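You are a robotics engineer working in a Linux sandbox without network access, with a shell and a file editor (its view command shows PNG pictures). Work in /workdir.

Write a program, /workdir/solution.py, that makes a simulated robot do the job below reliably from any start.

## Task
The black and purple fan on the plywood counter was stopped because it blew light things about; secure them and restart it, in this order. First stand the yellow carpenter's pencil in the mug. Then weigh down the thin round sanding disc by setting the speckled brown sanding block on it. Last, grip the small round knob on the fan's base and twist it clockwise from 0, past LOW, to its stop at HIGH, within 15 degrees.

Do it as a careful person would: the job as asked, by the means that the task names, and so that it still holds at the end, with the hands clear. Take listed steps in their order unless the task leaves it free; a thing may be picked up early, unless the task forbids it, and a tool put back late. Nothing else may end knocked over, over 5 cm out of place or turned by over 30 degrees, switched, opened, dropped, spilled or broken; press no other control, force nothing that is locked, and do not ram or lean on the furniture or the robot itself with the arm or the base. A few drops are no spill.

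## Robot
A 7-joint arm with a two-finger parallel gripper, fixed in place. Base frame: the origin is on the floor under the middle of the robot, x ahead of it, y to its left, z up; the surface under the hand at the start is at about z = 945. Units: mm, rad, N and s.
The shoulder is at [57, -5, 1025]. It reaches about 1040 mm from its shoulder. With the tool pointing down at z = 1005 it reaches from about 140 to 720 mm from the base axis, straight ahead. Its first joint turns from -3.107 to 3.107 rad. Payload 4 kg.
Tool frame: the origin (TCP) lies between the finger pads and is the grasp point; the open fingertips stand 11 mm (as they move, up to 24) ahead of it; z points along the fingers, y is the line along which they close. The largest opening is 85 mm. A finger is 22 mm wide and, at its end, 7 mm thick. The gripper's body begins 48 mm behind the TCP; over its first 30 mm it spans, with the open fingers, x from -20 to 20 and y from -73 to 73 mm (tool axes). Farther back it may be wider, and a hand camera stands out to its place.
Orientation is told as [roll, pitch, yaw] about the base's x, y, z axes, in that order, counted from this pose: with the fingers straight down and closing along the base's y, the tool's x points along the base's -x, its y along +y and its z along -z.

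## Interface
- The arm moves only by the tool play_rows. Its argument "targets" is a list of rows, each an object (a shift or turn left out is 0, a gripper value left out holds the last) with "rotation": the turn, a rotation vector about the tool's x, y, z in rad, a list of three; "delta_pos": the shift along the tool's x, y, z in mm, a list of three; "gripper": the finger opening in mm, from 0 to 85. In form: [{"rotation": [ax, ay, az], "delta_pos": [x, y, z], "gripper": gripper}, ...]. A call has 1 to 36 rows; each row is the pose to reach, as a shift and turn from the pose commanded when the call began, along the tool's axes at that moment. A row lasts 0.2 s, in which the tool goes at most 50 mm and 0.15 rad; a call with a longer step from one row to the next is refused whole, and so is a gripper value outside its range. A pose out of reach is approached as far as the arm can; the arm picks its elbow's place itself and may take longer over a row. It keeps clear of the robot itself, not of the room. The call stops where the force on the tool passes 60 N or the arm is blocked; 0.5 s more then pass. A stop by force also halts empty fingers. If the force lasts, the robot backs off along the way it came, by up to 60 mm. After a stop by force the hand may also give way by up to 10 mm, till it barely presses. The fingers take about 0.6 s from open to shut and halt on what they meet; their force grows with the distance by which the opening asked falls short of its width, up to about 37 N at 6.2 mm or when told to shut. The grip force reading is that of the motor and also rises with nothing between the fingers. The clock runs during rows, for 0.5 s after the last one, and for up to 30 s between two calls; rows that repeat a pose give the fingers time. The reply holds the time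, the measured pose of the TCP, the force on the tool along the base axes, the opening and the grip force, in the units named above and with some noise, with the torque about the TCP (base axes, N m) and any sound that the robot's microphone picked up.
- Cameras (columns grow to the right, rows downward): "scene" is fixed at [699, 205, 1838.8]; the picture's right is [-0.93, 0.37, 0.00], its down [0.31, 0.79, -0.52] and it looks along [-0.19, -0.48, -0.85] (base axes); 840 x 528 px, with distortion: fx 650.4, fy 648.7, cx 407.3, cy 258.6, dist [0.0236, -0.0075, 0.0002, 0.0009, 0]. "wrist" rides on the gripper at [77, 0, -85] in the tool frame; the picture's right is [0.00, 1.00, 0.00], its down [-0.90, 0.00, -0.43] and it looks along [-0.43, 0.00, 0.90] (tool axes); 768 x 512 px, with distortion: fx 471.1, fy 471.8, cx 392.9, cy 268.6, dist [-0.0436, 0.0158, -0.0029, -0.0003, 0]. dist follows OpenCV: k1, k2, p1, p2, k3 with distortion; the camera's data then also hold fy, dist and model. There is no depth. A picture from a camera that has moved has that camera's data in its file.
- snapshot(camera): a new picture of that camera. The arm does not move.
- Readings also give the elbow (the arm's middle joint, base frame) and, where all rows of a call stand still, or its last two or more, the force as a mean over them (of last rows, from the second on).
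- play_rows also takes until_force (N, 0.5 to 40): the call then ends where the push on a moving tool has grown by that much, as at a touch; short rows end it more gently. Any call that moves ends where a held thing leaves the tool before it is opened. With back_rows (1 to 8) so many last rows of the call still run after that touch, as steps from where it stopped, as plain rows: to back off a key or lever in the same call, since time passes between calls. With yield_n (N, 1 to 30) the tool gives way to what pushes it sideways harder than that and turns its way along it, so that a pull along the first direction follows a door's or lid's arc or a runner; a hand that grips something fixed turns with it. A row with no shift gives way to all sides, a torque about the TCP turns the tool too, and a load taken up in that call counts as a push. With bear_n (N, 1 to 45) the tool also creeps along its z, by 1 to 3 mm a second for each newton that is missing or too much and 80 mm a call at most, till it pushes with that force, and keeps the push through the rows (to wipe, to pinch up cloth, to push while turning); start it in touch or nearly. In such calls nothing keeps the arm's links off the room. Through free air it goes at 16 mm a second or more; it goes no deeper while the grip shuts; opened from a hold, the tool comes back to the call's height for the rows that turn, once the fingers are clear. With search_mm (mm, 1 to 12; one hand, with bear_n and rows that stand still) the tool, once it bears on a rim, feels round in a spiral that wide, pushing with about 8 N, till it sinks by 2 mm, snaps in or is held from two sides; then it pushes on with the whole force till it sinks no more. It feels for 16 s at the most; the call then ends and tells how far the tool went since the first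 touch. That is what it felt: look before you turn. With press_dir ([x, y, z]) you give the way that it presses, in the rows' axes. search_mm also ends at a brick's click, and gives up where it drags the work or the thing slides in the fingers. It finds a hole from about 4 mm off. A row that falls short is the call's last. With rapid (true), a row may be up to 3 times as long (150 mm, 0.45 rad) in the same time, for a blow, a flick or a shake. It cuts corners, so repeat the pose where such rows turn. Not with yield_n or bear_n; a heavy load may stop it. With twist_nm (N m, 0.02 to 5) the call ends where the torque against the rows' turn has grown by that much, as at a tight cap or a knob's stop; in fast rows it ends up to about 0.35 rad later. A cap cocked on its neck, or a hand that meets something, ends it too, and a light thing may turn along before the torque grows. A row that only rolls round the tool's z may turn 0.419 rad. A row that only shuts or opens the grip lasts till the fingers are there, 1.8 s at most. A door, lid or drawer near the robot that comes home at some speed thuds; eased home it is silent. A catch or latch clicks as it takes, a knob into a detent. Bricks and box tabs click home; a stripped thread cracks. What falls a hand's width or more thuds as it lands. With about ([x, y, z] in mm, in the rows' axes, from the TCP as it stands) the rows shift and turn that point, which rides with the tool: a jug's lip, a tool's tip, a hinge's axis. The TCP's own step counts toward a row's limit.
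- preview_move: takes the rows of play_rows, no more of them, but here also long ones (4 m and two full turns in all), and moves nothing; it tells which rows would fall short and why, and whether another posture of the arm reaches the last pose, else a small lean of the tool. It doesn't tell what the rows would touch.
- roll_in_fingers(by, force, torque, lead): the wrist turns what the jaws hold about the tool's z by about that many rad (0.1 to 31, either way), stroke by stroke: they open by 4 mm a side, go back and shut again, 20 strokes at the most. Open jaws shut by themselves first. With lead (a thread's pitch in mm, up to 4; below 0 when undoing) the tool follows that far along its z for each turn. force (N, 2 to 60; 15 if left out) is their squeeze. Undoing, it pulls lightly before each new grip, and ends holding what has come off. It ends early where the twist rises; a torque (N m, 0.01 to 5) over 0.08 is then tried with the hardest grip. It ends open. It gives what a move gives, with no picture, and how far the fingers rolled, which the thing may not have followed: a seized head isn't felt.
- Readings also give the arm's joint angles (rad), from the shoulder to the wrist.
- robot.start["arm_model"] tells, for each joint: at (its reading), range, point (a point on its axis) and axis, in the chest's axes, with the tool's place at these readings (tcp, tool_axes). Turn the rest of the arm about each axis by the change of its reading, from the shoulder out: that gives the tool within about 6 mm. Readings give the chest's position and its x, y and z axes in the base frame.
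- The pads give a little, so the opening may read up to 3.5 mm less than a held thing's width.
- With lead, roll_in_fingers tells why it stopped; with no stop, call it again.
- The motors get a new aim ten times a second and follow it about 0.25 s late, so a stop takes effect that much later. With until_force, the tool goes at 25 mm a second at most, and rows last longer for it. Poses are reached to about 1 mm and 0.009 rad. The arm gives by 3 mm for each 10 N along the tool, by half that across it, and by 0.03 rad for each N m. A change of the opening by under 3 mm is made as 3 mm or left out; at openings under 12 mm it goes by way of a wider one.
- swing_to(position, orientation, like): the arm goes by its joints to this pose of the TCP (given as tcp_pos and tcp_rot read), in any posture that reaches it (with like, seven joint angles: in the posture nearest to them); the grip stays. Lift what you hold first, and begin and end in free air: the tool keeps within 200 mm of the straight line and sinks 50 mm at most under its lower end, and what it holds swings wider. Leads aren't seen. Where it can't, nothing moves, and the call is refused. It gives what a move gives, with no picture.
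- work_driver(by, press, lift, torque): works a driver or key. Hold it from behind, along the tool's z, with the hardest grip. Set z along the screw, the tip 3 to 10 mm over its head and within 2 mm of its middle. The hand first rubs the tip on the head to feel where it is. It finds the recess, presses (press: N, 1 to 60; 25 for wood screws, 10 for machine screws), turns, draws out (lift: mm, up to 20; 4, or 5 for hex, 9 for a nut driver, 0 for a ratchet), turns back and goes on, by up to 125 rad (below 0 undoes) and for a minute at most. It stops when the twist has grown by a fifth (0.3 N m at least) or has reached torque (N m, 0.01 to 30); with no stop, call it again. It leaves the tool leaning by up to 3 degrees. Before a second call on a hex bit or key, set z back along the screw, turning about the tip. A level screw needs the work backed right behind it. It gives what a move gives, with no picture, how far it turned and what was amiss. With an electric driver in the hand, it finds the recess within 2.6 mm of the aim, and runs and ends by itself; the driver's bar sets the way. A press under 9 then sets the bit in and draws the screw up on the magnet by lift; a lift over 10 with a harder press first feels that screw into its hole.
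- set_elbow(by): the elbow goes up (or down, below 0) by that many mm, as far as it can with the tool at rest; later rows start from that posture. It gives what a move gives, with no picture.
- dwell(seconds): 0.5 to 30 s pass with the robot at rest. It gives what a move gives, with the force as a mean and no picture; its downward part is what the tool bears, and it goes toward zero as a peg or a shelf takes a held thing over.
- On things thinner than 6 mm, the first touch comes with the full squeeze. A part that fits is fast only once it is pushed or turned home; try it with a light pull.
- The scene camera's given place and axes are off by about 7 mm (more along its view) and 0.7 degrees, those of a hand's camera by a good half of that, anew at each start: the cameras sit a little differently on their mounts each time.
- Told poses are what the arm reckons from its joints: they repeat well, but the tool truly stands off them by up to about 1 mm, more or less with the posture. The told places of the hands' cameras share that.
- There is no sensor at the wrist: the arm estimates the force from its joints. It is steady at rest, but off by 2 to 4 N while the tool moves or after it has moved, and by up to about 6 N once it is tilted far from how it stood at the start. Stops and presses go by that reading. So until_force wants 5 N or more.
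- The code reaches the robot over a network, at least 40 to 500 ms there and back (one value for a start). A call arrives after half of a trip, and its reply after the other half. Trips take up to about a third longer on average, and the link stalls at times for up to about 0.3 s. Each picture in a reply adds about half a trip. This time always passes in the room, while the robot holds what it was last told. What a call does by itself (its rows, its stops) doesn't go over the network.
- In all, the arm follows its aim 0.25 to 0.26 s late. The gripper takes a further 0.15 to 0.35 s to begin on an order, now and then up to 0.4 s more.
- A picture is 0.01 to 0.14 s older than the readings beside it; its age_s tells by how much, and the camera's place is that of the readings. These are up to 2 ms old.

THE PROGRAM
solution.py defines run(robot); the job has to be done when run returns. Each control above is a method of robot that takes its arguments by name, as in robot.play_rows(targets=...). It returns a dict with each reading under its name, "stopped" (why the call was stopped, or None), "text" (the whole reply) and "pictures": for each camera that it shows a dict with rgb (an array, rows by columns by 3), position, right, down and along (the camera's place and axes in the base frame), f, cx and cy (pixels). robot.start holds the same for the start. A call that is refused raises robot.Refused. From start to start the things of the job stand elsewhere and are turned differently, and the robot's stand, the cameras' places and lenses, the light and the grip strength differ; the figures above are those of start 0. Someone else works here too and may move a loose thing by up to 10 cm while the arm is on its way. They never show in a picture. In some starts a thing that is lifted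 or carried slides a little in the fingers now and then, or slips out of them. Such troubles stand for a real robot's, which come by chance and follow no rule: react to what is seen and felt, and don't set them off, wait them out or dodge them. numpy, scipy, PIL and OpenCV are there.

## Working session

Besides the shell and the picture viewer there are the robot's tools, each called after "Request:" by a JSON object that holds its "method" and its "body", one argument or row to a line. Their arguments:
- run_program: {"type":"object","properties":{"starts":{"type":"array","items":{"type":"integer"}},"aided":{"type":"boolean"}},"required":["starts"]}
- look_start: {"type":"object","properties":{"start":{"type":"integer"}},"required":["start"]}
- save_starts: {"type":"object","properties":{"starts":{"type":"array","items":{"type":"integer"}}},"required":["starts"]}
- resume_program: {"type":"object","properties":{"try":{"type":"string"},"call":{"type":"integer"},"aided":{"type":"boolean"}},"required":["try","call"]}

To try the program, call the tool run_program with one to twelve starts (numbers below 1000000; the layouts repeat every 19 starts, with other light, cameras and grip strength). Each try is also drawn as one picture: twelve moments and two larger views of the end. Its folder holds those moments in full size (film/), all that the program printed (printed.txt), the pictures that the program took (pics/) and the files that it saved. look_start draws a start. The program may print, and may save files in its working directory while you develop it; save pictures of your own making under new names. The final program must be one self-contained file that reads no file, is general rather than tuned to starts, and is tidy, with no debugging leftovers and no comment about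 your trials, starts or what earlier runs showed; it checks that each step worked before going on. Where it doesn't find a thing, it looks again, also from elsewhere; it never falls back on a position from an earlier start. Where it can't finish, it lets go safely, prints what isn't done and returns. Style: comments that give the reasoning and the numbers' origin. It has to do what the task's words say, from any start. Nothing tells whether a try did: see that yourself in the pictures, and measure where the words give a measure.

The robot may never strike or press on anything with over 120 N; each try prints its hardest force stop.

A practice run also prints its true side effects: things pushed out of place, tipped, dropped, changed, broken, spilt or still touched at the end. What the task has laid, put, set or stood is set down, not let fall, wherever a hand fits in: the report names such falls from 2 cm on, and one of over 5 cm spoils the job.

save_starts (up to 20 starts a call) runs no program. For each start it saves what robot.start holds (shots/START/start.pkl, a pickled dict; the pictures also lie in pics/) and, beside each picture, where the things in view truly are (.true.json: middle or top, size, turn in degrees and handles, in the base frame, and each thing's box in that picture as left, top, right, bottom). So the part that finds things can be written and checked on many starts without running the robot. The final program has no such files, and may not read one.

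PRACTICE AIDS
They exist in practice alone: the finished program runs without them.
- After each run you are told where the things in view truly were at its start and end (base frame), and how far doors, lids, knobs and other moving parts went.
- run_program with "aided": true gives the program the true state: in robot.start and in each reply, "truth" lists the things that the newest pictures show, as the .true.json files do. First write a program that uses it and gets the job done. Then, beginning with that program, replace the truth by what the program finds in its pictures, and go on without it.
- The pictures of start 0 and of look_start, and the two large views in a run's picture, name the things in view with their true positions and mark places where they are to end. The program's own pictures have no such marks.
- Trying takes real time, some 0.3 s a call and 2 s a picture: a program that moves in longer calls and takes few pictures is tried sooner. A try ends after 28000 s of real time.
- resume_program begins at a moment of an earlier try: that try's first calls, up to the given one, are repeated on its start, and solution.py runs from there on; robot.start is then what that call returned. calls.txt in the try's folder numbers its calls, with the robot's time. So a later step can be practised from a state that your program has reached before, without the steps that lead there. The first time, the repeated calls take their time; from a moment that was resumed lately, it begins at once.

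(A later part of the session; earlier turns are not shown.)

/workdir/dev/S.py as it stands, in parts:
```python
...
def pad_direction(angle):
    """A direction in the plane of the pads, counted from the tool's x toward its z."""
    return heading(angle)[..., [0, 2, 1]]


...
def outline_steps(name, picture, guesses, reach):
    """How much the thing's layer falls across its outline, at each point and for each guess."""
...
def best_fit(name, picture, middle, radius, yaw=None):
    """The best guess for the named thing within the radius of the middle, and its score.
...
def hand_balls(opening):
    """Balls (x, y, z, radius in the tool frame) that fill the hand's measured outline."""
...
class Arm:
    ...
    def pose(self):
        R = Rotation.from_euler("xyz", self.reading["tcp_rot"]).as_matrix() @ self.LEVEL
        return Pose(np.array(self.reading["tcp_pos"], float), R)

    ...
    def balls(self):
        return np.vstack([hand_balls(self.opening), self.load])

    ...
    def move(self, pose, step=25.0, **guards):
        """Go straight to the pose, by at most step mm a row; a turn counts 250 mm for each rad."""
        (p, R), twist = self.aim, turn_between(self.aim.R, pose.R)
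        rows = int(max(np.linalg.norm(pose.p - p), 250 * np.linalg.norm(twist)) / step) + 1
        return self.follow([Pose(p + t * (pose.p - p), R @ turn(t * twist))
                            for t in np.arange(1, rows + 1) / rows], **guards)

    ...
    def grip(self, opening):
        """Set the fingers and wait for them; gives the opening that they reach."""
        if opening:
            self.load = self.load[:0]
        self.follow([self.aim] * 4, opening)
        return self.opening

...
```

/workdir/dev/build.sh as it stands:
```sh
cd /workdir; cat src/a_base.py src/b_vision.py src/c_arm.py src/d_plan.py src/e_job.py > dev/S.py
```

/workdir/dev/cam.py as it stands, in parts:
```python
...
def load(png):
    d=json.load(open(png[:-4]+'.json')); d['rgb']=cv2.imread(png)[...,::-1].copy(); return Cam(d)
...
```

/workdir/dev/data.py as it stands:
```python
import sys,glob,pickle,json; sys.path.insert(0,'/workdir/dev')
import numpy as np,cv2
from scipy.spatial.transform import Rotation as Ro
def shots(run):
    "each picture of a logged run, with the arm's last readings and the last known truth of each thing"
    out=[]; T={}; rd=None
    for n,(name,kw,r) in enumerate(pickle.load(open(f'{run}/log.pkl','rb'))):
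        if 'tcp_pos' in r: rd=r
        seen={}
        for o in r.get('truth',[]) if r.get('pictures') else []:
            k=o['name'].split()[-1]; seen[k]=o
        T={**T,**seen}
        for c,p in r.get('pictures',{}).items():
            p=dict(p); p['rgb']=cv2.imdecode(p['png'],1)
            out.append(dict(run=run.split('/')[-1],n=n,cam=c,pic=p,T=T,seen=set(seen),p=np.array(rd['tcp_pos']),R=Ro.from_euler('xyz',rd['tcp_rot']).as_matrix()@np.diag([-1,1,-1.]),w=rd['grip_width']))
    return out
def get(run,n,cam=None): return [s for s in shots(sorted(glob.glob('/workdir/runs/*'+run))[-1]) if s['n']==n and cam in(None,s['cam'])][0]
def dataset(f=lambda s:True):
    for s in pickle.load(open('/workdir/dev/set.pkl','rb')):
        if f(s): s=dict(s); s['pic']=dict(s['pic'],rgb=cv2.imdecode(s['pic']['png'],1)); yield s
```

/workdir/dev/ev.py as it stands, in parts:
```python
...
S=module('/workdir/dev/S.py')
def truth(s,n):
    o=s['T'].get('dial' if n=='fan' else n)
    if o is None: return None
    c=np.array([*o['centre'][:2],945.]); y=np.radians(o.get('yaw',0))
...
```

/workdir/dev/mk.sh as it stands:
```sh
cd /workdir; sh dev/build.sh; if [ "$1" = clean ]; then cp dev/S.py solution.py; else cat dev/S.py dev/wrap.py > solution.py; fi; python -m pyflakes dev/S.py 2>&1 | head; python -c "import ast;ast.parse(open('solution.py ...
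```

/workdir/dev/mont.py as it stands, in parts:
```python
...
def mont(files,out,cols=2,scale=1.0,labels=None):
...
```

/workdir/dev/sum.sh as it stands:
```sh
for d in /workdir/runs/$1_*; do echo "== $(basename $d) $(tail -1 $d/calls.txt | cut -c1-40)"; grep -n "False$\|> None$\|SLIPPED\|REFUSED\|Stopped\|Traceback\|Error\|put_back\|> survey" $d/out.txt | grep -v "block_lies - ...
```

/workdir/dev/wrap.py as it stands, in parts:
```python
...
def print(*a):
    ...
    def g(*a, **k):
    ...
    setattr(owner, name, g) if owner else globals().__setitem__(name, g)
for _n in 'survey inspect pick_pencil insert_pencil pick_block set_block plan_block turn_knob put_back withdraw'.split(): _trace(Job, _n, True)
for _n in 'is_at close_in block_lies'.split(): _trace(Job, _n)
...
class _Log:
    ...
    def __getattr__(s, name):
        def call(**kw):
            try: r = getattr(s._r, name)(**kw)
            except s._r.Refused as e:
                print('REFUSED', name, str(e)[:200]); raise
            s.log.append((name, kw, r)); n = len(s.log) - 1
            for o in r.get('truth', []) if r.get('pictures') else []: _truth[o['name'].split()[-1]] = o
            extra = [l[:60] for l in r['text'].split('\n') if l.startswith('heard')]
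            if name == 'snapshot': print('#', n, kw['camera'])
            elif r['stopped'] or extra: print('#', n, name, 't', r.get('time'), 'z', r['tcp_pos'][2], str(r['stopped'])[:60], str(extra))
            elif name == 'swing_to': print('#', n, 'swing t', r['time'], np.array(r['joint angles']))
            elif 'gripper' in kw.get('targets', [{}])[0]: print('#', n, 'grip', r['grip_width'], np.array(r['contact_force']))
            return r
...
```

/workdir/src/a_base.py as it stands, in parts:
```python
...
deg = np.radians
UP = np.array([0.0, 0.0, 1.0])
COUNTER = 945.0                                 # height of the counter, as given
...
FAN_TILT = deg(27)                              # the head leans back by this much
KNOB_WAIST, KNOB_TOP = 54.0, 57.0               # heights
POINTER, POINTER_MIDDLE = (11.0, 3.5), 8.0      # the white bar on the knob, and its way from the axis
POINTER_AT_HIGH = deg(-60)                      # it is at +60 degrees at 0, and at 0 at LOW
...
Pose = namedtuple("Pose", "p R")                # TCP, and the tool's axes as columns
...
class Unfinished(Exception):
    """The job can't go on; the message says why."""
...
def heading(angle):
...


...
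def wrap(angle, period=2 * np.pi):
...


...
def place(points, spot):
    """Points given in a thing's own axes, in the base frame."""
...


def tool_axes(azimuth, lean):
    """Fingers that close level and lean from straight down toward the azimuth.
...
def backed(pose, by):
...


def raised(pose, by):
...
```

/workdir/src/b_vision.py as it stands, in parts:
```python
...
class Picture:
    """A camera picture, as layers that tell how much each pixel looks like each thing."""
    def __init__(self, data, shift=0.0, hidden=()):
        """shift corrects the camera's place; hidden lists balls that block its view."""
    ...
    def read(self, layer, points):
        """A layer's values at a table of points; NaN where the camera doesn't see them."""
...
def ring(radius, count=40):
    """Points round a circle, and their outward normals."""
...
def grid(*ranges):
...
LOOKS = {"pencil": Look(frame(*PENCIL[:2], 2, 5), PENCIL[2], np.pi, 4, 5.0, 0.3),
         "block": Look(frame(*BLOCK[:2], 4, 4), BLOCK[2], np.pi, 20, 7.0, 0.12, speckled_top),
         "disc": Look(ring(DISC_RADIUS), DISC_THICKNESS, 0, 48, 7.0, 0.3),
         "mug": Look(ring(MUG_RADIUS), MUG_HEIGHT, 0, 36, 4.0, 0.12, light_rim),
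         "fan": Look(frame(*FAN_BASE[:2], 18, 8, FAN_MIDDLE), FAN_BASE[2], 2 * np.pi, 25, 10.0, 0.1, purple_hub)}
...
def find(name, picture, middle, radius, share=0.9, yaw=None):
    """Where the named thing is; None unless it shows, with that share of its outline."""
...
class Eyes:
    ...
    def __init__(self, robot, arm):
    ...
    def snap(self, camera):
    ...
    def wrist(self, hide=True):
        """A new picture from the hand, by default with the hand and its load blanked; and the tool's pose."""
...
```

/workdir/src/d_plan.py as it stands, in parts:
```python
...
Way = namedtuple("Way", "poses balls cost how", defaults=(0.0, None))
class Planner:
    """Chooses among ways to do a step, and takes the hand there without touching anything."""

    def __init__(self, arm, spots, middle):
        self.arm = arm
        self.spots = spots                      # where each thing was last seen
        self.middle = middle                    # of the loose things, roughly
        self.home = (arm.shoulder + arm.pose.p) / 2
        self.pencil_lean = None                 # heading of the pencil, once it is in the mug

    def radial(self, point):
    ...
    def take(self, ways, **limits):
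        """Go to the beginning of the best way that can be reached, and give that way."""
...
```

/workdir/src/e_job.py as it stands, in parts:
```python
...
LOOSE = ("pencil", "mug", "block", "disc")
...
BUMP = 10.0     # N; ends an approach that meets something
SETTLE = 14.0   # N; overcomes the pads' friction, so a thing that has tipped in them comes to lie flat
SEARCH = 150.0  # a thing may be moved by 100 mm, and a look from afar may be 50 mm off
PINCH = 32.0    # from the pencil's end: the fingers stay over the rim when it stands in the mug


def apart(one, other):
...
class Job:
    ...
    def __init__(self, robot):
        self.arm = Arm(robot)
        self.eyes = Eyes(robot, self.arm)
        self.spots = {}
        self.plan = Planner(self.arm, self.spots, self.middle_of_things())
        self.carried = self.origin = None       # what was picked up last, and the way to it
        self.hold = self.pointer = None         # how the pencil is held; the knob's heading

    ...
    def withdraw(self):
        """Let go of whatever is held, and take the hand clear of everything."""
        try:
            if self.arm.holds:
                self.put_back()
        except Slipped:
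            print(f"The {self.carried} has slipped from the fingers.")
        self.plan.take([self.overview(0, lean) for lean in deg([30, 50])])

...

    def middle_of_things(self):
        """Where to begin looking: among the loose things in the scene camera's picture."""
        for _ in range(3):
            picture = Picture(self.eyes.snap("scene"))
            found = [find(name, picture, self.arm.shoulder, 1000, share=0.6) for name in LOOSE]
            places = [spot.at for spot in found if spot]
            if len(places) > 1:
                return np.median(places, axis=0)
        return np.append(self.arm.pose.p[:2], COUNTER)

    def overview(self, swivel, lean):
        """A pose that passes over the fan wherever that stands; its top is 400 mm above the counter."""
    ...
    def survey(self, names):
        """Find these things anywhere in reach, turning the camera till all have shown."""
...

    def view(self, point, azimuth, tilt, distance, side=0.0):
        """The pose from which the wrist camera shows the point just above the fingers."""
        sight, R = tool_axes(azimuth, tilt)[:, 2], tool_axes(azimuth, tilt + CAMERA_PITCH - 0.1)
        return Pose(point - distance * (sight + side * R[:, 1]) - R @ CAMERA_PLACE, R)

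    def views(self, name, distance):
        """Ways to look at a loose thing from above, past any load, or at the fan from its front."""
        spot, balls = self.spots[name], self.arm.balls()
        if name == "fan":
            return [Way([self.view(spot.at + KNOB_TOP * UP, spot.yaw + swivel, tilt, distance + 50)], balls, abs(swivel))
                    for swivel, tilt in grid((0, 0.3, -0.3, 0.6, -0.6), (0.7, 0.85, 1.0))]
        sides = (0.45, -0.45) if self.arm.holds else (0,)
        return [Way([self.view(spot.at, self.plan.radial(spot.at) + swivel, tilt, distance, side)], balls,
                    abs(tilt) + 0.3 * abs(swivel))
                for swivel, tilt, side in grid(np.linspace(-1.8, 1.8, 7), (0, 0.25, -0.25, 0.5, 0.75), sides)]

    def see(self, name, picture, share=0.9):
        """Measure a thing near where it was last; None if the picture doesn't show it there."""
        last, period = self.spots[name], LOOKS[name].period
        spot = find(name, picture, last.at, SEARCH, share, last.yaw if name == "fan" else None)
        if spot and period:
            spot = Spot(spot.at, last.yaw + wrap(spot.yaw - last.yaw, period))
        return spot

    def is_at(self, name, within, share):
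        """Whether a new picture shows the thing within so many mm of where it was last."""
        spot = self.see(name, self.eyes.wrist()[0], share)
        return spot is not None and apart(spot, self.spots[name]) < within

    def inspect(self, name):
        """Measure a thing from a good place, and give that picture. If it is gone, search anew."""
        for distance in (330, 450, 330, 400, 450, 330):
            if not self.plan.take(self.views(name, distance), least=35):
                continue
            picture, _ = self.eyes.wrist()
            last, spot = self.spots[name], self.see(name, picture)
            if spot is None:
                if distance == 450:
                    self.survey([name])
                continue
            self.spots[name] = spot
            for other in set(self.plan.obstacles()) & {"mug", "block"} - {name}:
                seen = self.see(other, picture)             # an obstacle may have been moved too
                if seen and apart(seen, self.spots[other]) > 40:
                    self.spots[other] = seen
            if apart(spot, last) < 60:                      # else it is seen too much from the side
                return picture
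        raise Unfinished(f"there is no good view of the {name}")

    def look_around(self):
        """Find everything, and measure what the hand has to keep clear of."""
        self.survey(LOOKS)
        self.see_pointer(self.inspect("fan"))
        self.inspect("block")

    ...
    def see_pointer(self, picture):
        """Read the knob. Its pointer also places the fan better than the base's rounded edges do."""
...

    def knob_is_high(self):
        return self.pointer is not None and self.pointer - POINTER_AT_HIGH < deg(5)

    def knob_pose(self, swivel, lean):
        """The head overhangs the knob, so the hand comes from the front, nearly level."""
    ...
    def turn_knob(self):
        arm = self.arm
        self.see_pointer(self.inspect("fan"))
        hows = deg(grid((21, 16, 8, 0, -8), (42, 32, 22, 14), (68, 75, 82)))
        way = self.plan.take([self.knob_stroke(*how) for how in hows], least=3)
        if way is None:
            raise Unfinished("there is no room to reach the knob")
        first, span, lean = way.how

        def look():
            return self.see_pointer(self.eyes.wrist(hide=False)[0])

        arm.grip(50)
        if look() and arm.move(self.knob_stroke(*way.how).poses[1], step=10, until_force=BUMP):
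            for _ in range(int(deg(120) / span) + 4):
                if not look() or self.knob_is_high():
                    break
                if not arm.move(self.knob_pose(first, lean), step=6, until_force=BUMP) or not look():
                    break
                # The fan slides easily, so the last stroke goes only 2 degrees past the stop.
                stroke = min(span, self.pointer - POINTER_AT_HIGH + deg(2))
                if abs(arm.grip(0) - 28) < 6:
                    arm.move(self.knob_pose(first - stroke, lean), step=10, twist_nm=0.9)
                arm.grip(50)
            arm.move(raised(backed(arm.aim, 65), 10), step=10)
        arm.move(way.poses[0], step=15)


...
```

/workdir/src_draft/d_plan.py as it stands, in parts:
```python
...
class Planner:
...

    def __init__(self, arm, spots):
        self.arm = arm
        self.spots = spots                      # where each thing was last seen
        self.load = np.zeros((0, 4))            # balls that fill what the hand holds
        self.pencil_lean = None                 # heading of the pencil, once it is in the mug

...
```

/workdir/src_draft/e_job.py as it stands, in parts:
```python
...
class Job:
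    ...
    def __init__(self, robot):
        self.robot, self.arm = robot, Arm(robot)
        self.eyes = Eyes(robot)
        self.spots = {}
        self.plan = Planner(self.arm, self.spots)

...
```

```bash
cd /workdir && python - <<'E'
p='src/e_job.py'; s=open(p).read()
def rep(a,b):
    global s
    assert s.count(a)==1,(s.count(a),a)
    s=s.replace(a,b)
def between(a,b,new):
    global s
    i=s.index(a); j=s.index(b,i); s=s[:i]+new+s[j:]
rep("self.plan = Planner(self.arm, self.spots, self.middle_of_things())","self.plan = Planner(self.arm, self.spots)")
rep('''SEARCH = 150.0  # a thing may be moved by 100 mm, and a look from afar may be 50 mm off
''','''SEARCH = 150.0  # a thing may be moved by 100 mm, and a look from afar may be 50 mm off
AREA = 600.0    # the job's things stand together; what shows farther from their middle is something else
''')
rep("self.plan.take([self.overview(0, lean) for lean in deg([30, 50])])","self.plan.take(self.overviews(0))")
between("    def middle_of_things(self):","    def view(self, point",'''    def glance(self):
        """Note what the scene camera shows; its mount makes that up to 40 mm off."""
        picture = Picture(self.eyes.snap("scene"))
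        found = {name: find(name, picture, self.arm.shoulder, 1000, share=0.6) for name in LOOKS}
        found = {name: spot for name, spot in found.items() if spot}
        if found:
            self.plan.middle = np.median([spot.at for spot in found.values()], axis=0)
        self.spots.update({name: spot for name, spot in found.items()
                           if np.linalg.norm(spot.at - self.plan.middle) < AREA})

    def overviews(self, swivel):
        """Poses that pass over the fan wherever that stands; its top is 400 mm above the counter."""
        toward = self.plan.radial(self.plan.middle)
        out = min(460, np.linalg.norm((self.plan.middle - self.arm.shoulder)[:2]))
        at = np.append(self.arm.shoulder[:2], COUNTER + 435) + out * heading(toward)
        return [Way([Pose(at, tool_axes(toward + swivel, lean))], self.arm.balls(), abs(lean - deg(62)))
                for lean in deg([62, 54, 70])]

    def search(self, name):
        """Look for a thing all over: for the fan from high up, for the others from place to place."""
        if name == "fan":
            stations = map(self.overviews, deg([0, -30, 30, -60, 60]))
        else:
            stations = (self.top_views(self.plan.middle + offset, 480) for offset in [0, *ring(230, 6)[0]])
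        for ways in stations:
            if self.plan.take(ways, least=35):
                spot = find(name, self.eyes.wrist()[0], self.plan.middle, AREA, share=0.75)
                if spot:
                    self.spots[name] = spot
                    return
        raise Unfinished(f"the {name} could not be found")

''')
between("    def views(self, name, distance):","    def see(self, name",'''    def top_views(self, point, distance):
        """Ways to look at a point from above, past any load."""
        sides = (0.45, -0.45) if self.arm.holds else (0,)
        return [Way([self.view(point, self.plan.radial(point) + swivel, tilt, distance, side)], self.arm.balls(),
                    abs(tilt) + 0.3 * abs(swivel))
                for swivel, tilt, side in grid(np.linspace(-1.8, 1.8, 7), (0, 0.25, -0.25, 0.5, 0.75), sides)]

    def views(self, name, distance):
        """Ways to look at a thing; the fan's knob shows only from the front."""
        spot = self.spots[name]
        if name != "fan":
            return self.top_views(spot.at, distance)
        return [Way([self.view(spot.at + KNOB_TOP * UP, spot.yaw + swivel, tilt, distance + 50)], self.arm.balls(),
                    abs(swivel)) for swivel, tilt in grid((0, 0.3, -0.3, 0.6, -0.6), (0.7, 0.85, 1.0))]

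''')
rep("self.survey([name])","self.search(name)")
rep('''        self.survey(LOOKS)
        self.see_pointer(self.inspect("fan"))
''','''        self.glance()
        for name in ("fan", *LOOSE):
            if name not in self.spots:
                self.search(name)
        self.inspect_knob()
''')
rep('''    def knob_is_high(self):
        return self.pointer is not None and self.pointer - POINTER_AT_HIGH < deg(5)
''','''    def inspect_knob(self):
        if not self.see_pointer(self.inspect("fan")):
            self.search("fan")
            if not self.see_pointer(self.inspect("fan")):
                raise Unfinished("the fan's knob could not be seen")

    def knob_is_high(self):
        """The pointer is read to 4 degrees, so this keeps within the 15 that are allowed."""
        return self.pointer - POINTER_AT_HIGH < deg(8)
''')
rep('''        self.see_pointer(self.inspect("fan"))
        hows =''','''        self.inspect_knob()
        hows =''')
between('''            for _ in range(int(deg(120) / span) + 4):''','''            arm.move(raised(backed(arm.aim, 65), 10), step=10)''','''            stroke = span
            for _ in range(int(deg(120) / span) + 4):
                if not (look() and stroke == span
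                        and arm.move(self.knob_pose(first, lean), step=6, until_force=BUMP) and look()):
                    break
                # The fan slides easily, so the last stroke aims only 3 degrees past the stop.
                stroke = min(span, self.pointer - POINTER_AT_HIGH + deg(3))
                if stroke > 0 and abs(arm.grip(0) - KNOB_WIDTH) < 6:
                    arm.move(self.knob_pose(first - stroke, lean), step=10, twist_nm=0.9)
                arm.grip(50)
''')
open(p,'w').write(s)
p='src/d_plan.py'; s=open(p).read()
rep("def __init__(self, arm, spots, middle):","def __init__(self, arm, spots):")
rep("self.middle = middle                    # of the loose things, roughly","self.middle = np.append(arm.pose.p[:2], COUNTER)    # of the things, once some are seen")
open(p,'w').write(s)
p='src/a_base.py'; s=open(p).read()
rep("KNOB_WAIST, KNOB_TOP = 54.0, 57.0               # heights","KNOB_WIDTH = 28.0\nKNOB_WAIST, KNOB_TOP = 54.0, 57.0               # heights")
open(p,'w').write(s)
p='src/b_vision.py'; s=open(p).read()
rep("4.0, 0.12, light_rim","4.0, 0.09, light_rim")
open(p,'w').write(s)
p='dev/wrap.py'; s=open(p).read()
rep("'survey inspect","'search inspect")
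rep("print('REFUSED', name, str(e)[:200]); raise","print('REFUSED', name, str(e)[:60], 'from', np.array([r for _, _, r in s.log if 'joint angles' in r][-1]['joint angles']), 'to', np.array(kw.get('like', 0.)), np.array(kw.get('position', 0.))); raise")
open(p,'w').write(s)
E
sed -i 's/> survey/> search/' dev/sum.sh; sh dev/mk.sh 2>&1 | tail -1; cat dev/fake.py; cat dev/plan_all.py | head -40
```

```text
1221 dev/S.py
import sys,pickle,json,time,importlib.util; import numpy as np
from scipy.spatial.transform import Rotation
def module(path):
    sp=importlib.util.spec_from_file_location('S',path); S=importlib.util.module_from_spec(sp); sp.loader.exec_module(S); return S
class Fake:
    class Refused(Exception): pass
    def __init__(s,S,i,shift=None):
        s.S=S; s.start=pickle.load(open(f'/workdir/shots/{i}/start.pkl','rb')); s.arm=S.Arm(s); s.q=s.arm.joints; s.P=s.arm.pose; s.w=85
        s.T=json.load(open(f'/workdir/shots/{i}/pics/000_scene.true.json'))['things']; s.path=[]; s.swings=0; s.rad=0
    def out(s):
        return dict(tcp_pos=s.P.p.tolist(),tcp_rot=Rotation.from_matrix(s.P.R@s.arm.LEVEL).as_euler('xyz').tolist(),stopped=None,grip_width=s.w,contact_force=[0,0,0],moment=[0,0,0],text='',time=0,truth=s.T,**{'joint angles':s.q.round(2).tolist()})
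    def snapshot(s,camera): return s.out()
    def swing_to(s,position,orientation,like):
        for q in np.linspace(s.q,like,20): s.path.append(q)
        s.swings+=1; s.rad+=np.abs(s.q-like).max()
        s.q=np.array(like); s.P=s.S.Pose(np.array(position),Rotation.from_euler('xyz',orientation).as_matrix()@s.arm.LEVEL); return s.out()
    def play_rows(s,targets,**kw):
        P0=s.P
        for r in targets:
            s.P=s.S.Pose(P0.p+P0.R@r['delta_pos'],P0.R@s.S.turn(r['rotation'])); s.w=r.get('gripper',s.w) or (15 if s.w<40 else 62)
            qq=s.arm.postures(s.P)
            if qq is not None: s.q=min(qq,key=lambda q:np.abs(q-s.q).sum()); s.path.append(s.q)
        return s.out()
    def ladder(s):
        "least gap of hand/arm to a rough model of the ladder"
        S=s.S; k=np.array([o for o in s.T if 'dial' in o['name']][0]['centre'],float); k[2]=945
        room={(143,-867):-45,(192,-916):-45,(156,-880):-45,(562,714):90}.get((k[0],k[1]),0)
        Rm=S.turn(np.radians(room)*S.UP); g=1e9; B=S.hand_balls(85); top=0
        for q in s.path:
            p,R,pts=(x[0] for x in s.arm.skeleton(q)); X=np.vstack([B[:,:3]@R.T+p,np.linspace(pts[3],pts[5],5)]); r=np.r_[B[:,3],[52]*5]
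            X=(X-k)@Rm; d=np.maximum(880+0.25*X[:,2]-X[:,1],0); d=np.hypot(d,np.maximum(-300-X[:,0],0)); g=min(g,(d-r).min())
            top=max(top,(X[:,2]+945+r)[X[:,1]-r<10].max(initial=0))
        return round(g),round(top)
import sys; sys.path.insert(0,'/workdir/dev')
from fake import *
import traceback
S=module('/workdir/dev/S.py')
for i in map(int,sys.argv[1:] or range(19)):
    L=[]; S.print=lambda *a: L.append(a[0][:-4]+' '+str(np.round(np.array(a[1],float)*(1 if 'knob' in a[0] else [57.3]*2+[1]*(len(a[1])-2))).astype(int).tolist()).replace(' ','')) if isinstance(a[0],str) and a[0].endswith('way') else None
    f=Fake(S,i); t=time.time()
    try: S.run(f)
    except Exception as e: L.append('FAIL '+traceback.format_exc().split('\n')[-5].strip()[-60:]+repr(e))
    print(i,L,'swings',f.swings,round(f.rad,1),'ladder',f.ladder(),round(time.time()-t,1),'s')
```

Request:
{"method": "run_program", "body": {
  "starts": [96,97,98,99,101,102,103],
  "aided": true
}}

```text
start 96: the program ran to its end; ended at 331 s after 147 calls; force stops 0; side effects: none; picture: runs/016_start96/film.png
truly, at the start (base frame, mm): carpenter pencil middle [441.0, -262.0, 948.0], turned -86.0 degrees; mug middle [520.0, 58.0, 992.0], turned -60.0 degrees; sanding block middle [515.0, -274.0, 960.0], turned -94.0 degrees; spare sanding disc middle [550.0, -139.0, 946.0], turned 177.0 degrees; jobsite fan speed dial middle [601.0, -512.0, 995.0], turned to 0.0 degrees (shut 0.0, open 120.0)
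truly, at the end (base frame, mm): carpenter pencil middle [516.0, 98.0, 1031.0], turned -93.0 degrees; mug middle [520.0, 58.0, 992.0], turned -60.0 degrees; sanding block middle [549.0, -139.0, 962.0], turned -31.0 degrees; spare sanding disc middle [550.0, -139.0, 946.0], turned 177.0 degrees; jobsite fan speed dial middle [601.0, -512.0, 995.0], turned to 120.0 degrees (shut 0.0, open 120.0); jobsite fan rotor middle [652.0, -539.0, 1201.0], turned to 231431.4 degrees (shut 0.0, open 360.0); jobsite fan head middle [659.0, -543.0, 1197.0], turned to 27.2 degrees (shut -20.0, open 60.0)
truly, parts that move: jobsite fan speed dial turns from 0 (shut) to 120 (open) degrees: 0 at the start, 0 to 120 on the way, 120 at the end; jobsite fan rotor turns from 0 (shut) to 360 (open) degrees: 0 at the start, 0 to 231431 on the way, 231431 at the end; jobsite fan head turns from -20 (shut) to 60 (open) degrees: 27 at the start, 27 to 27.2 on the way, 27.2 at the end; jobsite fan battery release catch turns from 0 (shut) to 14 (open) degrees: -0 at the start, -0 to -0 on the way, -0 at the end

start 97: the program ran to its end; ended at 831 s after 344 calls; force stops 0; side effects: none; picture: runs/016_start97/film.png
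truly, at the start (base frame, mm): carpenter pencil middle [387.0, -260.0, 948.0], turned 110.0 degrees; mug middle [396.0, 113.0, 992.0], turned -151.0 degrees; sanding block middle [640.0, -267.0, 960.0], turned 103.0 degrees; spare sanding disc middle [662.0, -33.0, 946.0], turned 98.0 degrees; jobsite fan speed dial middle [654.0, -512.0, 995.0], turned to 0.0 degrees (shut 0.0, open 120.0)
truly, at the end (base frame, mm): carpenter pencil middle [412.0, 135.0, 1015.0], turned 93.0 degrees; mug middle [396.0, 113.0, 992.0], turned -151.0 degrees; sanding block middle [664.0, -31.0, 962.0], turned 162.0 degrees; spare sanding disc middle [662.0, -33.0, 946.0], turned 98.0 degrees; jobsite fan speed dial middle [654.0, -512.0, 995.0], turned to 120.0 degrees (shut 0.0, open 120.0)
truly, parts that move: jobsite fan speed dial turns from 0 (shut) to 120 (open) degrees: 0 at the start, 0 to 120 on the way, 120 at the end; jobsite fan rotor turns from 0 (shut) to 360 (open) degrees: 0 at the start, 0 to 234359 on the way, 234359 at the end; jobsite fan head turns from -20 (shut) to 60 (open) degrees: 27 at the start, 27 to 27.3 on the way, 27.3 at the end; jobsite fan battery release catch turns from 0 (shut) to 14 (open) degrees: -0 at the start, -0 to -0 on the way, -0 at the end

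start 98: the program ran to its end; ended at 865 s after 328 calls; force stops 0; side effects: none; picture: runs/016_start98/film.png
truly, at the start (base frame, mm): carpenter pencil middle [409.0, -255.0, 948.0], turned -97.0 degrees; mug middle [442.0, 73.0, 992.0], turned -42.0 degrees; sanding block middle [481.0, -245.0, 960.0], turned -86.0 degrees; spare sanding disc middle [734.0, -210.0, 946.0], turned 121.0 degrees; jobsite fan speed dial middle [560.0, -512.0, 995.0], turned to 0.0 degrees (shut 0.0, open 120.0); jobsite fan rotor middle [611.0, -539.0, 1201.0], turned to 0.0 degrees (shut 0.0, open 360.0); jobsite fan head middle [618.0, -543.0, 1197.0], turned to 27.0 degrees (shut -20.0, open 60.0)
truly, at the end (base frame, mm): carpenter pencil middle [408.0, -256.0, 948.0], turned -95.0 degrees; mug middle [442.0, 73.0, 992.0], turned -42.0 degrees; sanding block middle [481.0, -245.0, 960.0], turned -86.0 degrees; spare sanding disc middle [734.0, -210.0, 946.0], turned 121.0 degrees; jobsite fan speed dial middle [560.0, -512.0, 995.0], turned to 0.0 degrees (shut 0.0, open 120.0); jobsite fan rotor middle [611.0, -539.0, 1201.0], turned to 0.0 degrees (shut 0.0, open 360.0); jobsite fan head middle [618.0, -543.0, 1197.0], turned to 27.0 degrees (shut -20.0, open 60.0)
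truly, parts that move: jobsite fan speed dial turns from 0 (shut) to 120 (open) degrees: 0 at the start, 0 to 0 on the way, 0 at the end; jobsite fan rotor turns from 0 (shut) to 360 (open) degrees: 0 at the start, 0 to 0 on the way, 0 at the end; jobsite fan head turns from -20 (shut) to 60 (open) degrees: 27 at the start, 27 to 27 on the way, 27 at the end; jobsite fan battery release catch turns from 0 (shut) to 14 (open) degrees: -0 at the start, -0 to -0 on the way, -0 at the end
Stopped: 6 attempts have failed. Not done: stand the pencil in the mug; set the block on the disc; turn the knob to HIGH.

start 99: the program ran to its end; ended at 273 s after 113 calls; force stops 0; side effects: none; picture: runs/016_start99/film.png
truly, at the start (base frame, mm): carpenter pencil middle [479.0, -356.0, 948.0], turned 66.0 degrees; mug middle [508.0, -142.0, 992.0], turned 1.0 degrees; sanding block middle [645.0, -170.0, 960.0], turned 172.0 degrees; spare sanding disc middle [861.0, -92.0, 946.0], turned 101.0 degrees; jobsite fan speed dial middle [699.0, -512.0, 995.0], turned to 0.0 degrees (shut 0.0, open 120.0)
truly, at the end (base frame, mm): carpenter pencil middle [498.0, -122.0, 1021.0], turned 65.0 degrees; mug middle [508.0, -142.0, 992.0], turned 1.0 degrees; sanding block middle [863.0, -93.0, 962.0], turned -172.0 degrees; spare sanding disc middle [861.0, -92.0, 946.0], turned 101.0 degrees; jobsite fan speed dial middle [699.0, -513.0, 995.0], turned to 120.0 degrees (shut 0.0, open 120.0)
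truly, parts that move: jobsite fan speed dial turns from 0 (shut) to 120 (open) degrees: 0 at the start, 0 to 120 on the way, 120 at the end; jobsite fan rotor turns from 0 (shut) to 360 (open) degrees: 0 at the start, 0 to 156181 on the way, 156181 at the end; jobsite fan head turns from -20 (shut) to 60 (open) degrees: 27 at the start, 27 to 27.2 on the way, 27.2 at the end; jobsite fan battery release catch turns from 0 (shut) to 14 (open) degrees: -0 at the start, -0 to -0 on the way, -0 at the end

start 101: the program ran to its end; ended at 568 s after 234 calls; force stops 0; side effects: none; picture: runs/016_start101/film.png
truly, at the start (base frame, mm): carpenter pencil middle [397.0, -191.0, 948.0], turned 19.0 degrees; mug middle [402.0, 64.0, 992.0], turned 101.0 degrees; sanding block middle [579.0, -270.0, 960.0], turned 79.0 degrees; spare sanding disc middle [706.0, -244.0, 946.0], turned 110.0 degrees; jobsite fan speed dial middle [600.0, -512.0, 995.0], turned to 0.0 degrees (shut 0.0, open 120.0)
truly, at the end (base frame, mm): carpenter pencil middle [405.0, 70.0, 1031.0], turned -91.0 degrees; mug middle [402.0, 64.0, 992.0], turned 101.0 degrees; sanding block middle [708.0, -245.0, 962.0], turned 143.0 degrees; spare sanding disc middle [706.0, -244.0, 946.0], turned 110.0 degrees; jobsite fan speed dial middle [600.0, -510.0, 995.0], turned to 120.0 degrees (shut 0.0, open 120.0); jobsite fan rotor middle [651.0, -538.0, 1201.0], turned to 253865.7 degrees (shut 0.0, open 360.0); jobsite fan head middle [658.0, -541.0, 1197.0], turned to 27.3 degrees (shut -20.0, open 60.0)
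truly, parts that move: jobsite fan speed dial turns from 0 (shut) to 120 (open) degrees: 0 at the start, 0 to 120 on the way, 120 at the end; jobsite fan rotor turns from 0 (shut) to 360 (open) degrees: 0 at the start, 0 to 253866 on the way, 253866 at the end; jobsite fan head turns from -20 (shut) to 60 (open) degrees: 27 at the start, 27 to 27.3 on the way, 27.3 at the end; jobsite fan battery release catch turns from 0 (shut) to 14 (open) degrees: -0 at the start, -0 to -0 on the way, -0 at the end

start 102: the program ran to its end; ended at 259 s after 115 calls; force stops 0; side effects: none; picture: runs/016_start102/film.png
truly, at the start (base frame, mm): carpenter pencil middle [370.0, 467.0, 948.0], turned -90.0 degrees; mug middle [303.0, 477.0, 992.0], turned -94.0 degrees; sanding block middle [171.0, 586.0, 960.0], turned 89.0 degrees; spare sanding disc middle [35.0, 781.0, 946.0], turned 42.0 degrees; jobsite fan speed dial middle [562.0, 714.0, 995.0], turned to 0.0 degrees (shut 0.0, open 120.0)
truly, at the end (base frame, mm): carpenter pencil middle [316.0, 501.0, 1015.0], turned 24.0 degrees; mug middle [303.0, 477.0, 992.0], turned -94.0 degrees; sanding block middle [34.0, 781.0, 962.0], turned 92.0 degrees; spare sanding disc middle [35.0, 781.0, 946.0], turned 42.0 degrees; jobsite fan speed dial middle [562.0, 714.0, 995.0], turned to 120.0 degrees (shut 0.0, open 120.0)
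truly, parts that move: jobsite fan speed dial turns from 0 (shut) to 120 (open) degrees: 0 at the start, 0 to 120 on the way, 120 at the end; jobsite fan rotor turns from 0 (shut) to 360 (open) degrees: 0 at the start, 0 to 216108 on the way, 216108 at the end; jobsite fan head turns from -20 (shut) to 60 (open) degrees: 27 at the start, 27 to 27.2 on the way, 27.2 at the end; jobsite fan battery release catch turns from 0 (shut) to 14 (open) degrees: -0 at the start, -0 to -0 on the way, -0 at the end; peninsula far cabinet top drawer slides from 0 (shut) to 410 (open) mm: 0 at the start, 0 to 0 on the way, 0 at the end

start 103: the program ran to its end; ended at 733 s after 332 calls; force stops 0; side effects: none; picture: runs/016_start103/film.png
truly, at the start (base frame, mm): carpenter pencil middle [326.0, -318.0, 948.0], turned -68.0 degrees; mug middle [392.0, -107.0, 992.0], turned -71.0 degrees; sanding block middle [456.0, -326.0, 960.0], turned 46.0 degrees; spare sanding disc middle [601.0, -208.0, 946.0], turned -175.0 degrees; jobsite fan speed dial middle [555.0, -562.0, 995.0], turned to 0.0 degrees (shut 0.0, open 120.0)
truly, at the end (base frame, mm): carpenter pencil middle [323.0, -322.0, 948.0], turned -67.0 degrees; mug middle [392.0, -107.0, 992.0], turned -71.0 degrees; sanding block middle [456.0, -326.0, 960.0], turned 46.0 degrees; spare sanding disc middle [601.0, -208.0, 946.0], turned -175.0 degrees; jobsite fan speed dial middle [555.0, -562.0, 995.0], turned to 0.0 degrees (shut 0.0, open 120.0); jobsite fan rotor middle [606.0, -589.0, 1201.0], turned to 0.0 degrees (shut 0.0, open 360.0); jobsite fan head middle [612.0, -593.0, 1197.0], turned to 27.0 degrees (shut -20.0, open 60.0)
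truly, parts that move: jobsite fan speed dial turns from 0 (shut) to 120 (open) degrees: 0 at the start, 0 to 0 on the way, 0 at the end; jobsite fan rotor turns from 0 (shut) to 360 (open) degrees: 0 at the start, 0 to 0 on the way, 0 at the end; jobsite fan head turns from -20 (shut) to 60 (open) degrees: 27 at the start, 27 to 27 on the way, 27 at the end
Stopped: 6 attempts have failed. Not done: stand the pencil in the mug; set the block on the disc; turn the knob to HIGH.
```

```bash
cd /workdir && for s in 96 97 98 101 103; do echo == $s; grep -A12 "> insert_pencil" runs/016_start$s/out.txt | grep "fit mug\|is_at\|play_rows\|held\|None\|REF" | cut -c1-100 | head -9; done; sh dev/sum.sh 016 | cut -c1-300
```

```text
== 96
  find_held_pencil -> Hold[ 43.3 120.1]
   fit mug [483.6 141.7   0. ] 0. shown 0.42 err [-26.9  67.3] true yaw -60.0 z 992.0
  is_at mug -> False
  find_held_pencil -> Hold[ 50.5 128.6]
   fit mug [509.7  84.1   0. ] 0.01 shown 0.47 err [-0.8  9.6] true yaw -60.0 z 992.0
  is_at mug -> False
  find_held_pencil -> Hold[ 54.8 126.7]
   fit mug [510.7  73.5   0. ] 0.16 shown 0.47 err [ 0.19 -0.94] true yaw -60.0 z 992.0
  is_at mug -> True
== 97
  find_held_pencil -> Hold[ 45.1 128.8]
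   fit mug [399.1 253.3   0. ] 0.01 shown 0.50 err [-13.5 131.1] true yaw -151.0 z 992.0
  is_at mug -> False
  find_held_pencil -> Hold[ 46.4 124.5]
   fit mug [398.3 257.6   0. ] 0.01 shown 0.50 err [-14.4 135.3] true yaw -151.0 z 992.0
  is_at mug -> False
  find_held_pencil -> Hold[ 52. 128.]
   fit mug [414.4 125.2   0. ] 0.03 shown 0.50 err [1.76 2.98] true yaw -151.0 z 992.0
  is_at mug -> False
== 98
  find_held_pencil -> Hold[ 33.4 120.6]
   fit mug [370.3 212.5   0. ] 0.01 shown 0.93 err [-57.6 126.8] true yaw -42.0 z 992.0
  is_at mug -> False
  find_held_pencil -> Hold[ 33.2 120.6]
   fit mug [351.9 214.    0. ] 0.01 shown 1.00 err [-76.  128.3] true yaw -42.0 z 992.0
  is_at mug -> False
  find_held_pencil -> Hold[ 33.4 120.6]
   fit mug [365.5 214.4   0. ] 0.01 shown 0.97 err [-62.4 128.7] true yaw -42.0 z 992.0
  is_at mug -> False
== 101
  find_held_pencil -> Hold[ 38.1 122.8]
   fit mug [377.4 194.6   0. ] 0.02 shown 0.57 err [-28.3 149.3] true yaw 101.0 z 992.0
  is_at mug -> False
  find_held_pencil -> Hold[ 39.3 124.4]
   fit mug [377.7 200.2   0. ] 0.02 shown 0.55 err [-27.9 154.9] true yaw 101.0 z 992.0
  is_at mug -> False
  find_held_pencil -> Hold[ 41.9 122.7]
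   fit mug [379.  192.2   0. ] 0.02 shown 0.55 err [-26.6 146.8] true yaw 101.0 z 992.0
  is_at mug -> False
== 103
  find_held_pencil -> Hold[ 32.7 118. ]
   fit mug [357.4  -2.7   0. ] 0. shown 0.57 err [-28.4  86.3] true yaw -71.0 z 992.0
  is_at mug -> False
  find_held_pencil -> Hold[ 33. 118.]
   fit mug [356.2  -5.5   0. ] 0. shown 0.57 err [-29.6  83.5] true yaw -71.0 z 992.0
  is_at mug -> False
  find_held_pencil -> Hold[ 33. 118.]
   fit mug [356.5  -4.1   0. ] 0. shown 0.57 err [-29.3  84.9] true yaw -71.0 z 992.0
  is_at mug -> False
== 016_start101 232 567.8 s swing_to
60: is_at mug -> False;61:insert_pencil -> False;77: is_at mug -> False;78:insert_pencil -> False;94: is_at mug -> False;95:insert_pencil -> False;103:> put_back;118: REFUSED swing_to it found no way there; nothing moved from [-0.24 -0.18 -0.02 1.68 -0.28 1.44 0.98] to [-0.61 -0.25 0. 1.73 0. 1.31 -

== 016_start102 113 258.6 s swing_to
60: is_at mug -> False;61:insert_pencil -> False;63: REFUSED swing_to it found no way there; nothing moved from [1.47 0.64 0.03 0.58 0.69 1.93 1.68] to [ 1.18 0.12 0. 1.03 -0.1 1.24 0.83] [ 242.3 517.9 1341.9];70: REFUSED swing_to it found no way there; nothing moved from [ 0.77 0.28 0.02 1.19 -0.13

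== 016_start103 332 732.5 s swing_to
60: is_at mug -> False;61:insert_pencil -> False;77: is_at mug -> False;78:insert_pencil -> False;94: is_at mug -> False;95:insert_pencil -> False;103:> put_back;143: is_at mug -> False;144:insert_pencil -> False;160: is_at mug -> False;161:insert_pencil -> False;177: is_at mug -> False;178:insert_p

== 016_start96 147 331.3 s swing_to
60: is_at mug -> False;61:insert_pencil -> False;77: is_at mug -> False;78:insert_pencil -> False;138:set_block -> False;139:> put_back;

== 016_start97 344 830.9 s swing_to
60: is_at mug -> False;61:insert_pencil -> False;77: is_at mug -> False;78:insert_pencil -> False;94: is_at mug -> False;95:insert_pencil -> False;103:> put_back;144: is_at mug -> False;145:insert_pencil -> False;161: is_at mug -> False;162:insert_pencil -> False;178: is_at mug -> False;179:insert_p

== 016_start98 328 865.3 s swing_to
60: is_at mug -> False;61:insert_pencil -> False;77: is_at mug -> False;78:insert_pencil -> False;94: is_at mug -> False;95:insert_pencil -> False;103:> put_back;141: is_at mug -> False;142:insert_pencil -> False;158: is_at mug -> False;159:insert_pencil -> False;175: is_at mug -> False;176:insert_p

== 016_start99 113 272.7 s swing_to
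7:> search pencil;65: is_at mug -> False;66:insert_pencil -> False;
```

```bash
cd /workdir && cat > dev/t3.py <<'E'
from ev import *
from mont import mont
import re
ims=[];lab=[]
for run in ['016_start96','016_start97','016_start98','016_start101','016_start103','016_start99','015_start95','015_start104']:
    L=open(f'/workdir/runs/{run}/out.txt').read().split('\n'); Sx={s['n']:s for s in shots('/workdir/runs/'+run)}
    k=[i for i,l in enumerate(L) if 'is_at mug' in l][0]
    n=int(re.search(r'# (\d+) wrist',L[k-2]).group(1)); m=max(j for j in Sx if j<n)
    for j in (m,n):
        s=Sx[j]; ims.append(s['pic']['rgb'].copy()); lab.append(f'{run[9:]}:{j}')
mont(ims,'m1.png',4,0.6,lab)
E
cd dev; python t3.py; cat mont.py
```

```text
import sys,cv2,numpy as np
def mont(files,out,cols=2,scale=1.0,labels=None):
    ims=[cv2.imread(f) if isinstance(f,str) else f for f in files]
    ims=[cv2.resize(i,None,fx=scale,fy=scale,interpolation=cv2.INTER_AREA if scale<1 else cv2.INTER_CUBIC) for i in ims]
    h=max(i.shape[0] for i in ims); w=max(i.shape[1] for i in ims)
    rows=(len(ims)+cols-1)//cols
    M=np.zeros((rows*h,cols*w,3),np.uint8)
    for k,i in enumerate(ims):
        r,c=divmod(k,cols); M[r*h:r*h+i.shape[0],c*w:c*w+i.shape[1]]=i
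        cv2.putText(M,str(labels[k] if labels else k),(c*w+5,r*h+18),0,0.6,(0,255,0),2)
    cv2.imwrite(out,M)
```

View /workdir/dev/m1.png

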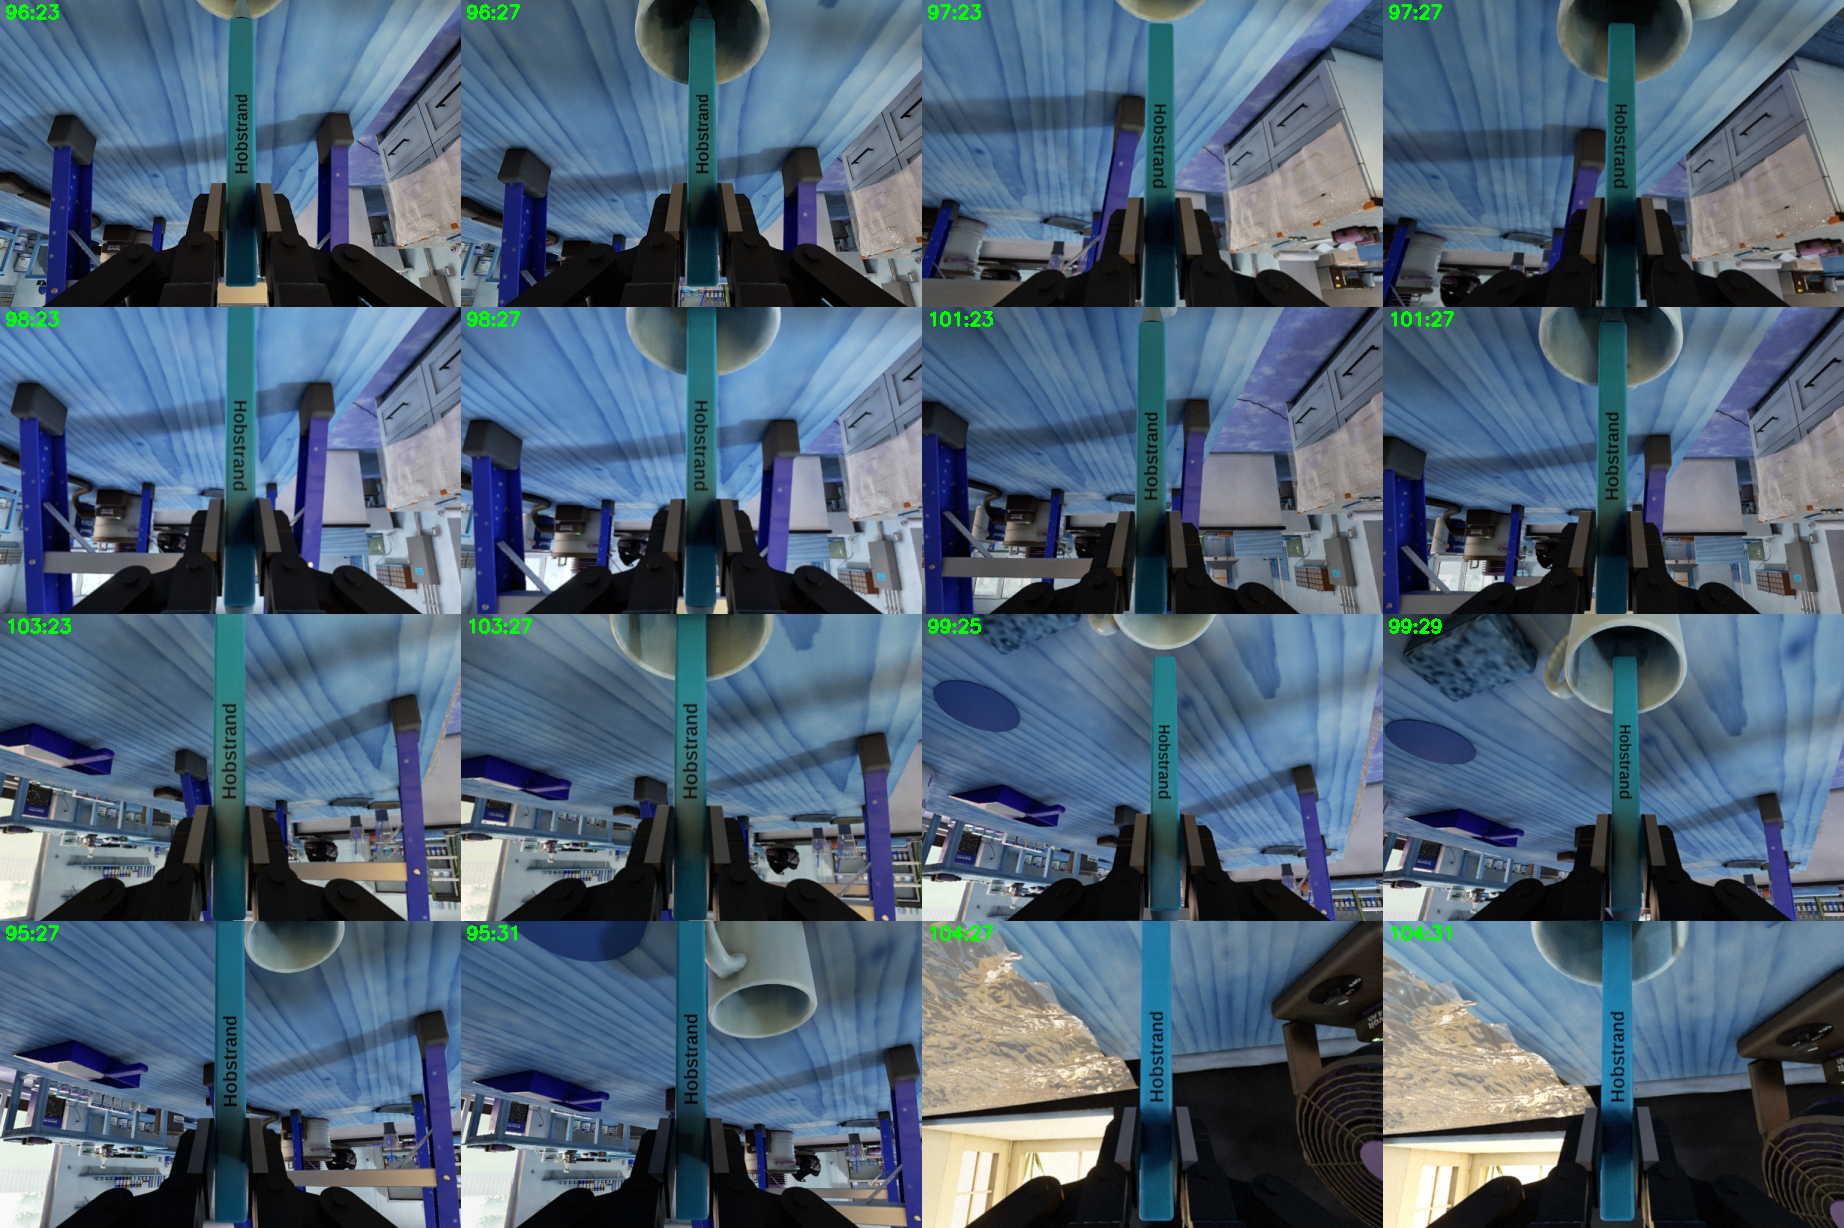

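```bash
cd /workdir && python - <<'E'
p='src/e_job.py'; s=open(p).read()
def rep(a,b):
    global s
    assert s.count(a)==1,(s.count(a),a)
    s=s.replace(a,b)
rep('''        spot = self.see(name, self.eyes.wrist()[0], share)
        return spot is not None and apart(spot, self.spots[name]) < within
''','''        last = self.spots[name]
        spot = find(name, self.eyes.wrist()[0], last.at, SEARCH, share, last.yaw)
        return spot is not None and apart(spot, last) < within
''')
open(p,'w').write(s)
E
sh dev/mk.sh 2>&1 | tail -1
cat > dev/t4.py <<'E'
from ev import *
import re
from multiprocessing import Pool
cv2.setNumThreads(0)
def one(run):
    L=open(f'{run}/out.txt').read().split('\n'); Sx={s['n']:s for s in shots(run)}; out=[]
    for k in [i for i,l in enumerate(L) if 'is_at mug' in l][:4]:
        n=int(re.search(r'# (\d+) wrist',L[k-2]).group(1)); s=Sx[n]
        h=[l for l in L[:k] if 'Hold' in l][-1]; a,ln=map(float,h.split('[')[1].strip(' ]').split())
        al=np.arange(ln-172,ln+22,12); B=np.c_[np.array([-10,0,22])+np.outer(al,S.pad_direction(np.radians(a))),np.full(len(al),8)]
        B=np.vstack([S.hand_balls(15),B]); P=S.Picture(s['pic'],0,np.c_[B[:,:3]@s['R'].T+s['p'],B[:,3]])
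        t=truth(s,'mug'); g,sc=S.best_fit('mug',P,t.at,150,0.0); sh=np.isfinite(S.outline_steps('mug',P,g[None],1)).mean()
        out.append(f'{np.hypot(*(g[:2]-t.at[:2])):.0f}mm {sc:.2f}/{sh:.2f}')
    return run[-12:],out
for r in Pool(2).map(one,sorted(glob.glob('/workdir/runs/01[456]_*'))):
    if r[1]: print(*r)
E
cd dev; python t4.py; sed -n 128,142p ../runs/016_start96/out.txt | cut -c1-150
```

```text
1222 dev/S.py
/014_start76 ['1mm 0.19/0.50']
/014_start80 ['5mm 0.13/0.47']
015_start100 ['5mm 0.33/0.53']
015_start104 ['9mm 0.20/0.53']
/015_start95 ['4mm 0.26/0.47', '5mm 0.26/0.50']
/015_start99 ['10mm 0.15/0.47']
016_start101 ['12mm 0.30/0.47', '11mm 0.32/0.50', '11mm 0.30/0.50', '11mm 0.32/0.50']
016_start102 ['3mm 0.17/0.47', '3mm 0.21/0.53']
016_start103 ['9mm 0.30/0.50', '9mm 0.28/0.47', '9mm 0.29/0.50', '9mm 0.30/0.53']
/016_start96 ['5mm 0.39/0.50', '5mm 0.39/0.47', '5mm 0.40/0.50']
/016_start97 ['1mm 0.31/0.53', '0mm 0.33/0.53', '1mm 0.32/0.50', '1mm 0.31/0.50']
/016_start98 ['3mm 0.35/0.53', '4mm 0.33/0.50', '3mm 0.33/0.50', '4mm 0.32/0.47']
/016_start99 ['11mm 0.16/0.45', '10mm 0.15/0.47']
  # 66 wrist
   fit block [ 515.1 -273.4   87.6] 0.26 shown 0.70 err [0.14 0.56] true yaw -94.0 z 960.0
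  is_at block -> True
  # 67 grip 62.3 [-1.6 -0.7  1.7]
> set_block
  # 69 swing t 162.9 [ 0.09  0.02 -0.07  1.72  0.63  0.76 -1.06]
  # 70 swing t 164.8 [-0.14  0.18  0.02  1.9   0.38  0.57 -0.65]
  take -> Way0.[ 548.2 -138.  1023.2]
  # 71 play_rows t 168.4 z 996.8 stopped in row 15: the force on the tool changed by as much  []
  # 73 play_rows t 171. z 997.1 stopped in row 7: the force on the tool changed by as much a []
set_block -> False
> put_back
  # 75 swing t 175.9 [-0.23  0.42  0.    1.45  0.59  1.22 -1.58]
  take -> Way0.[ 514.3 -270.3 1051.2]
  # 76 play_rows t 182.1 z 995.1 stopped in row 28: the force on the tool changed by as much  []
```

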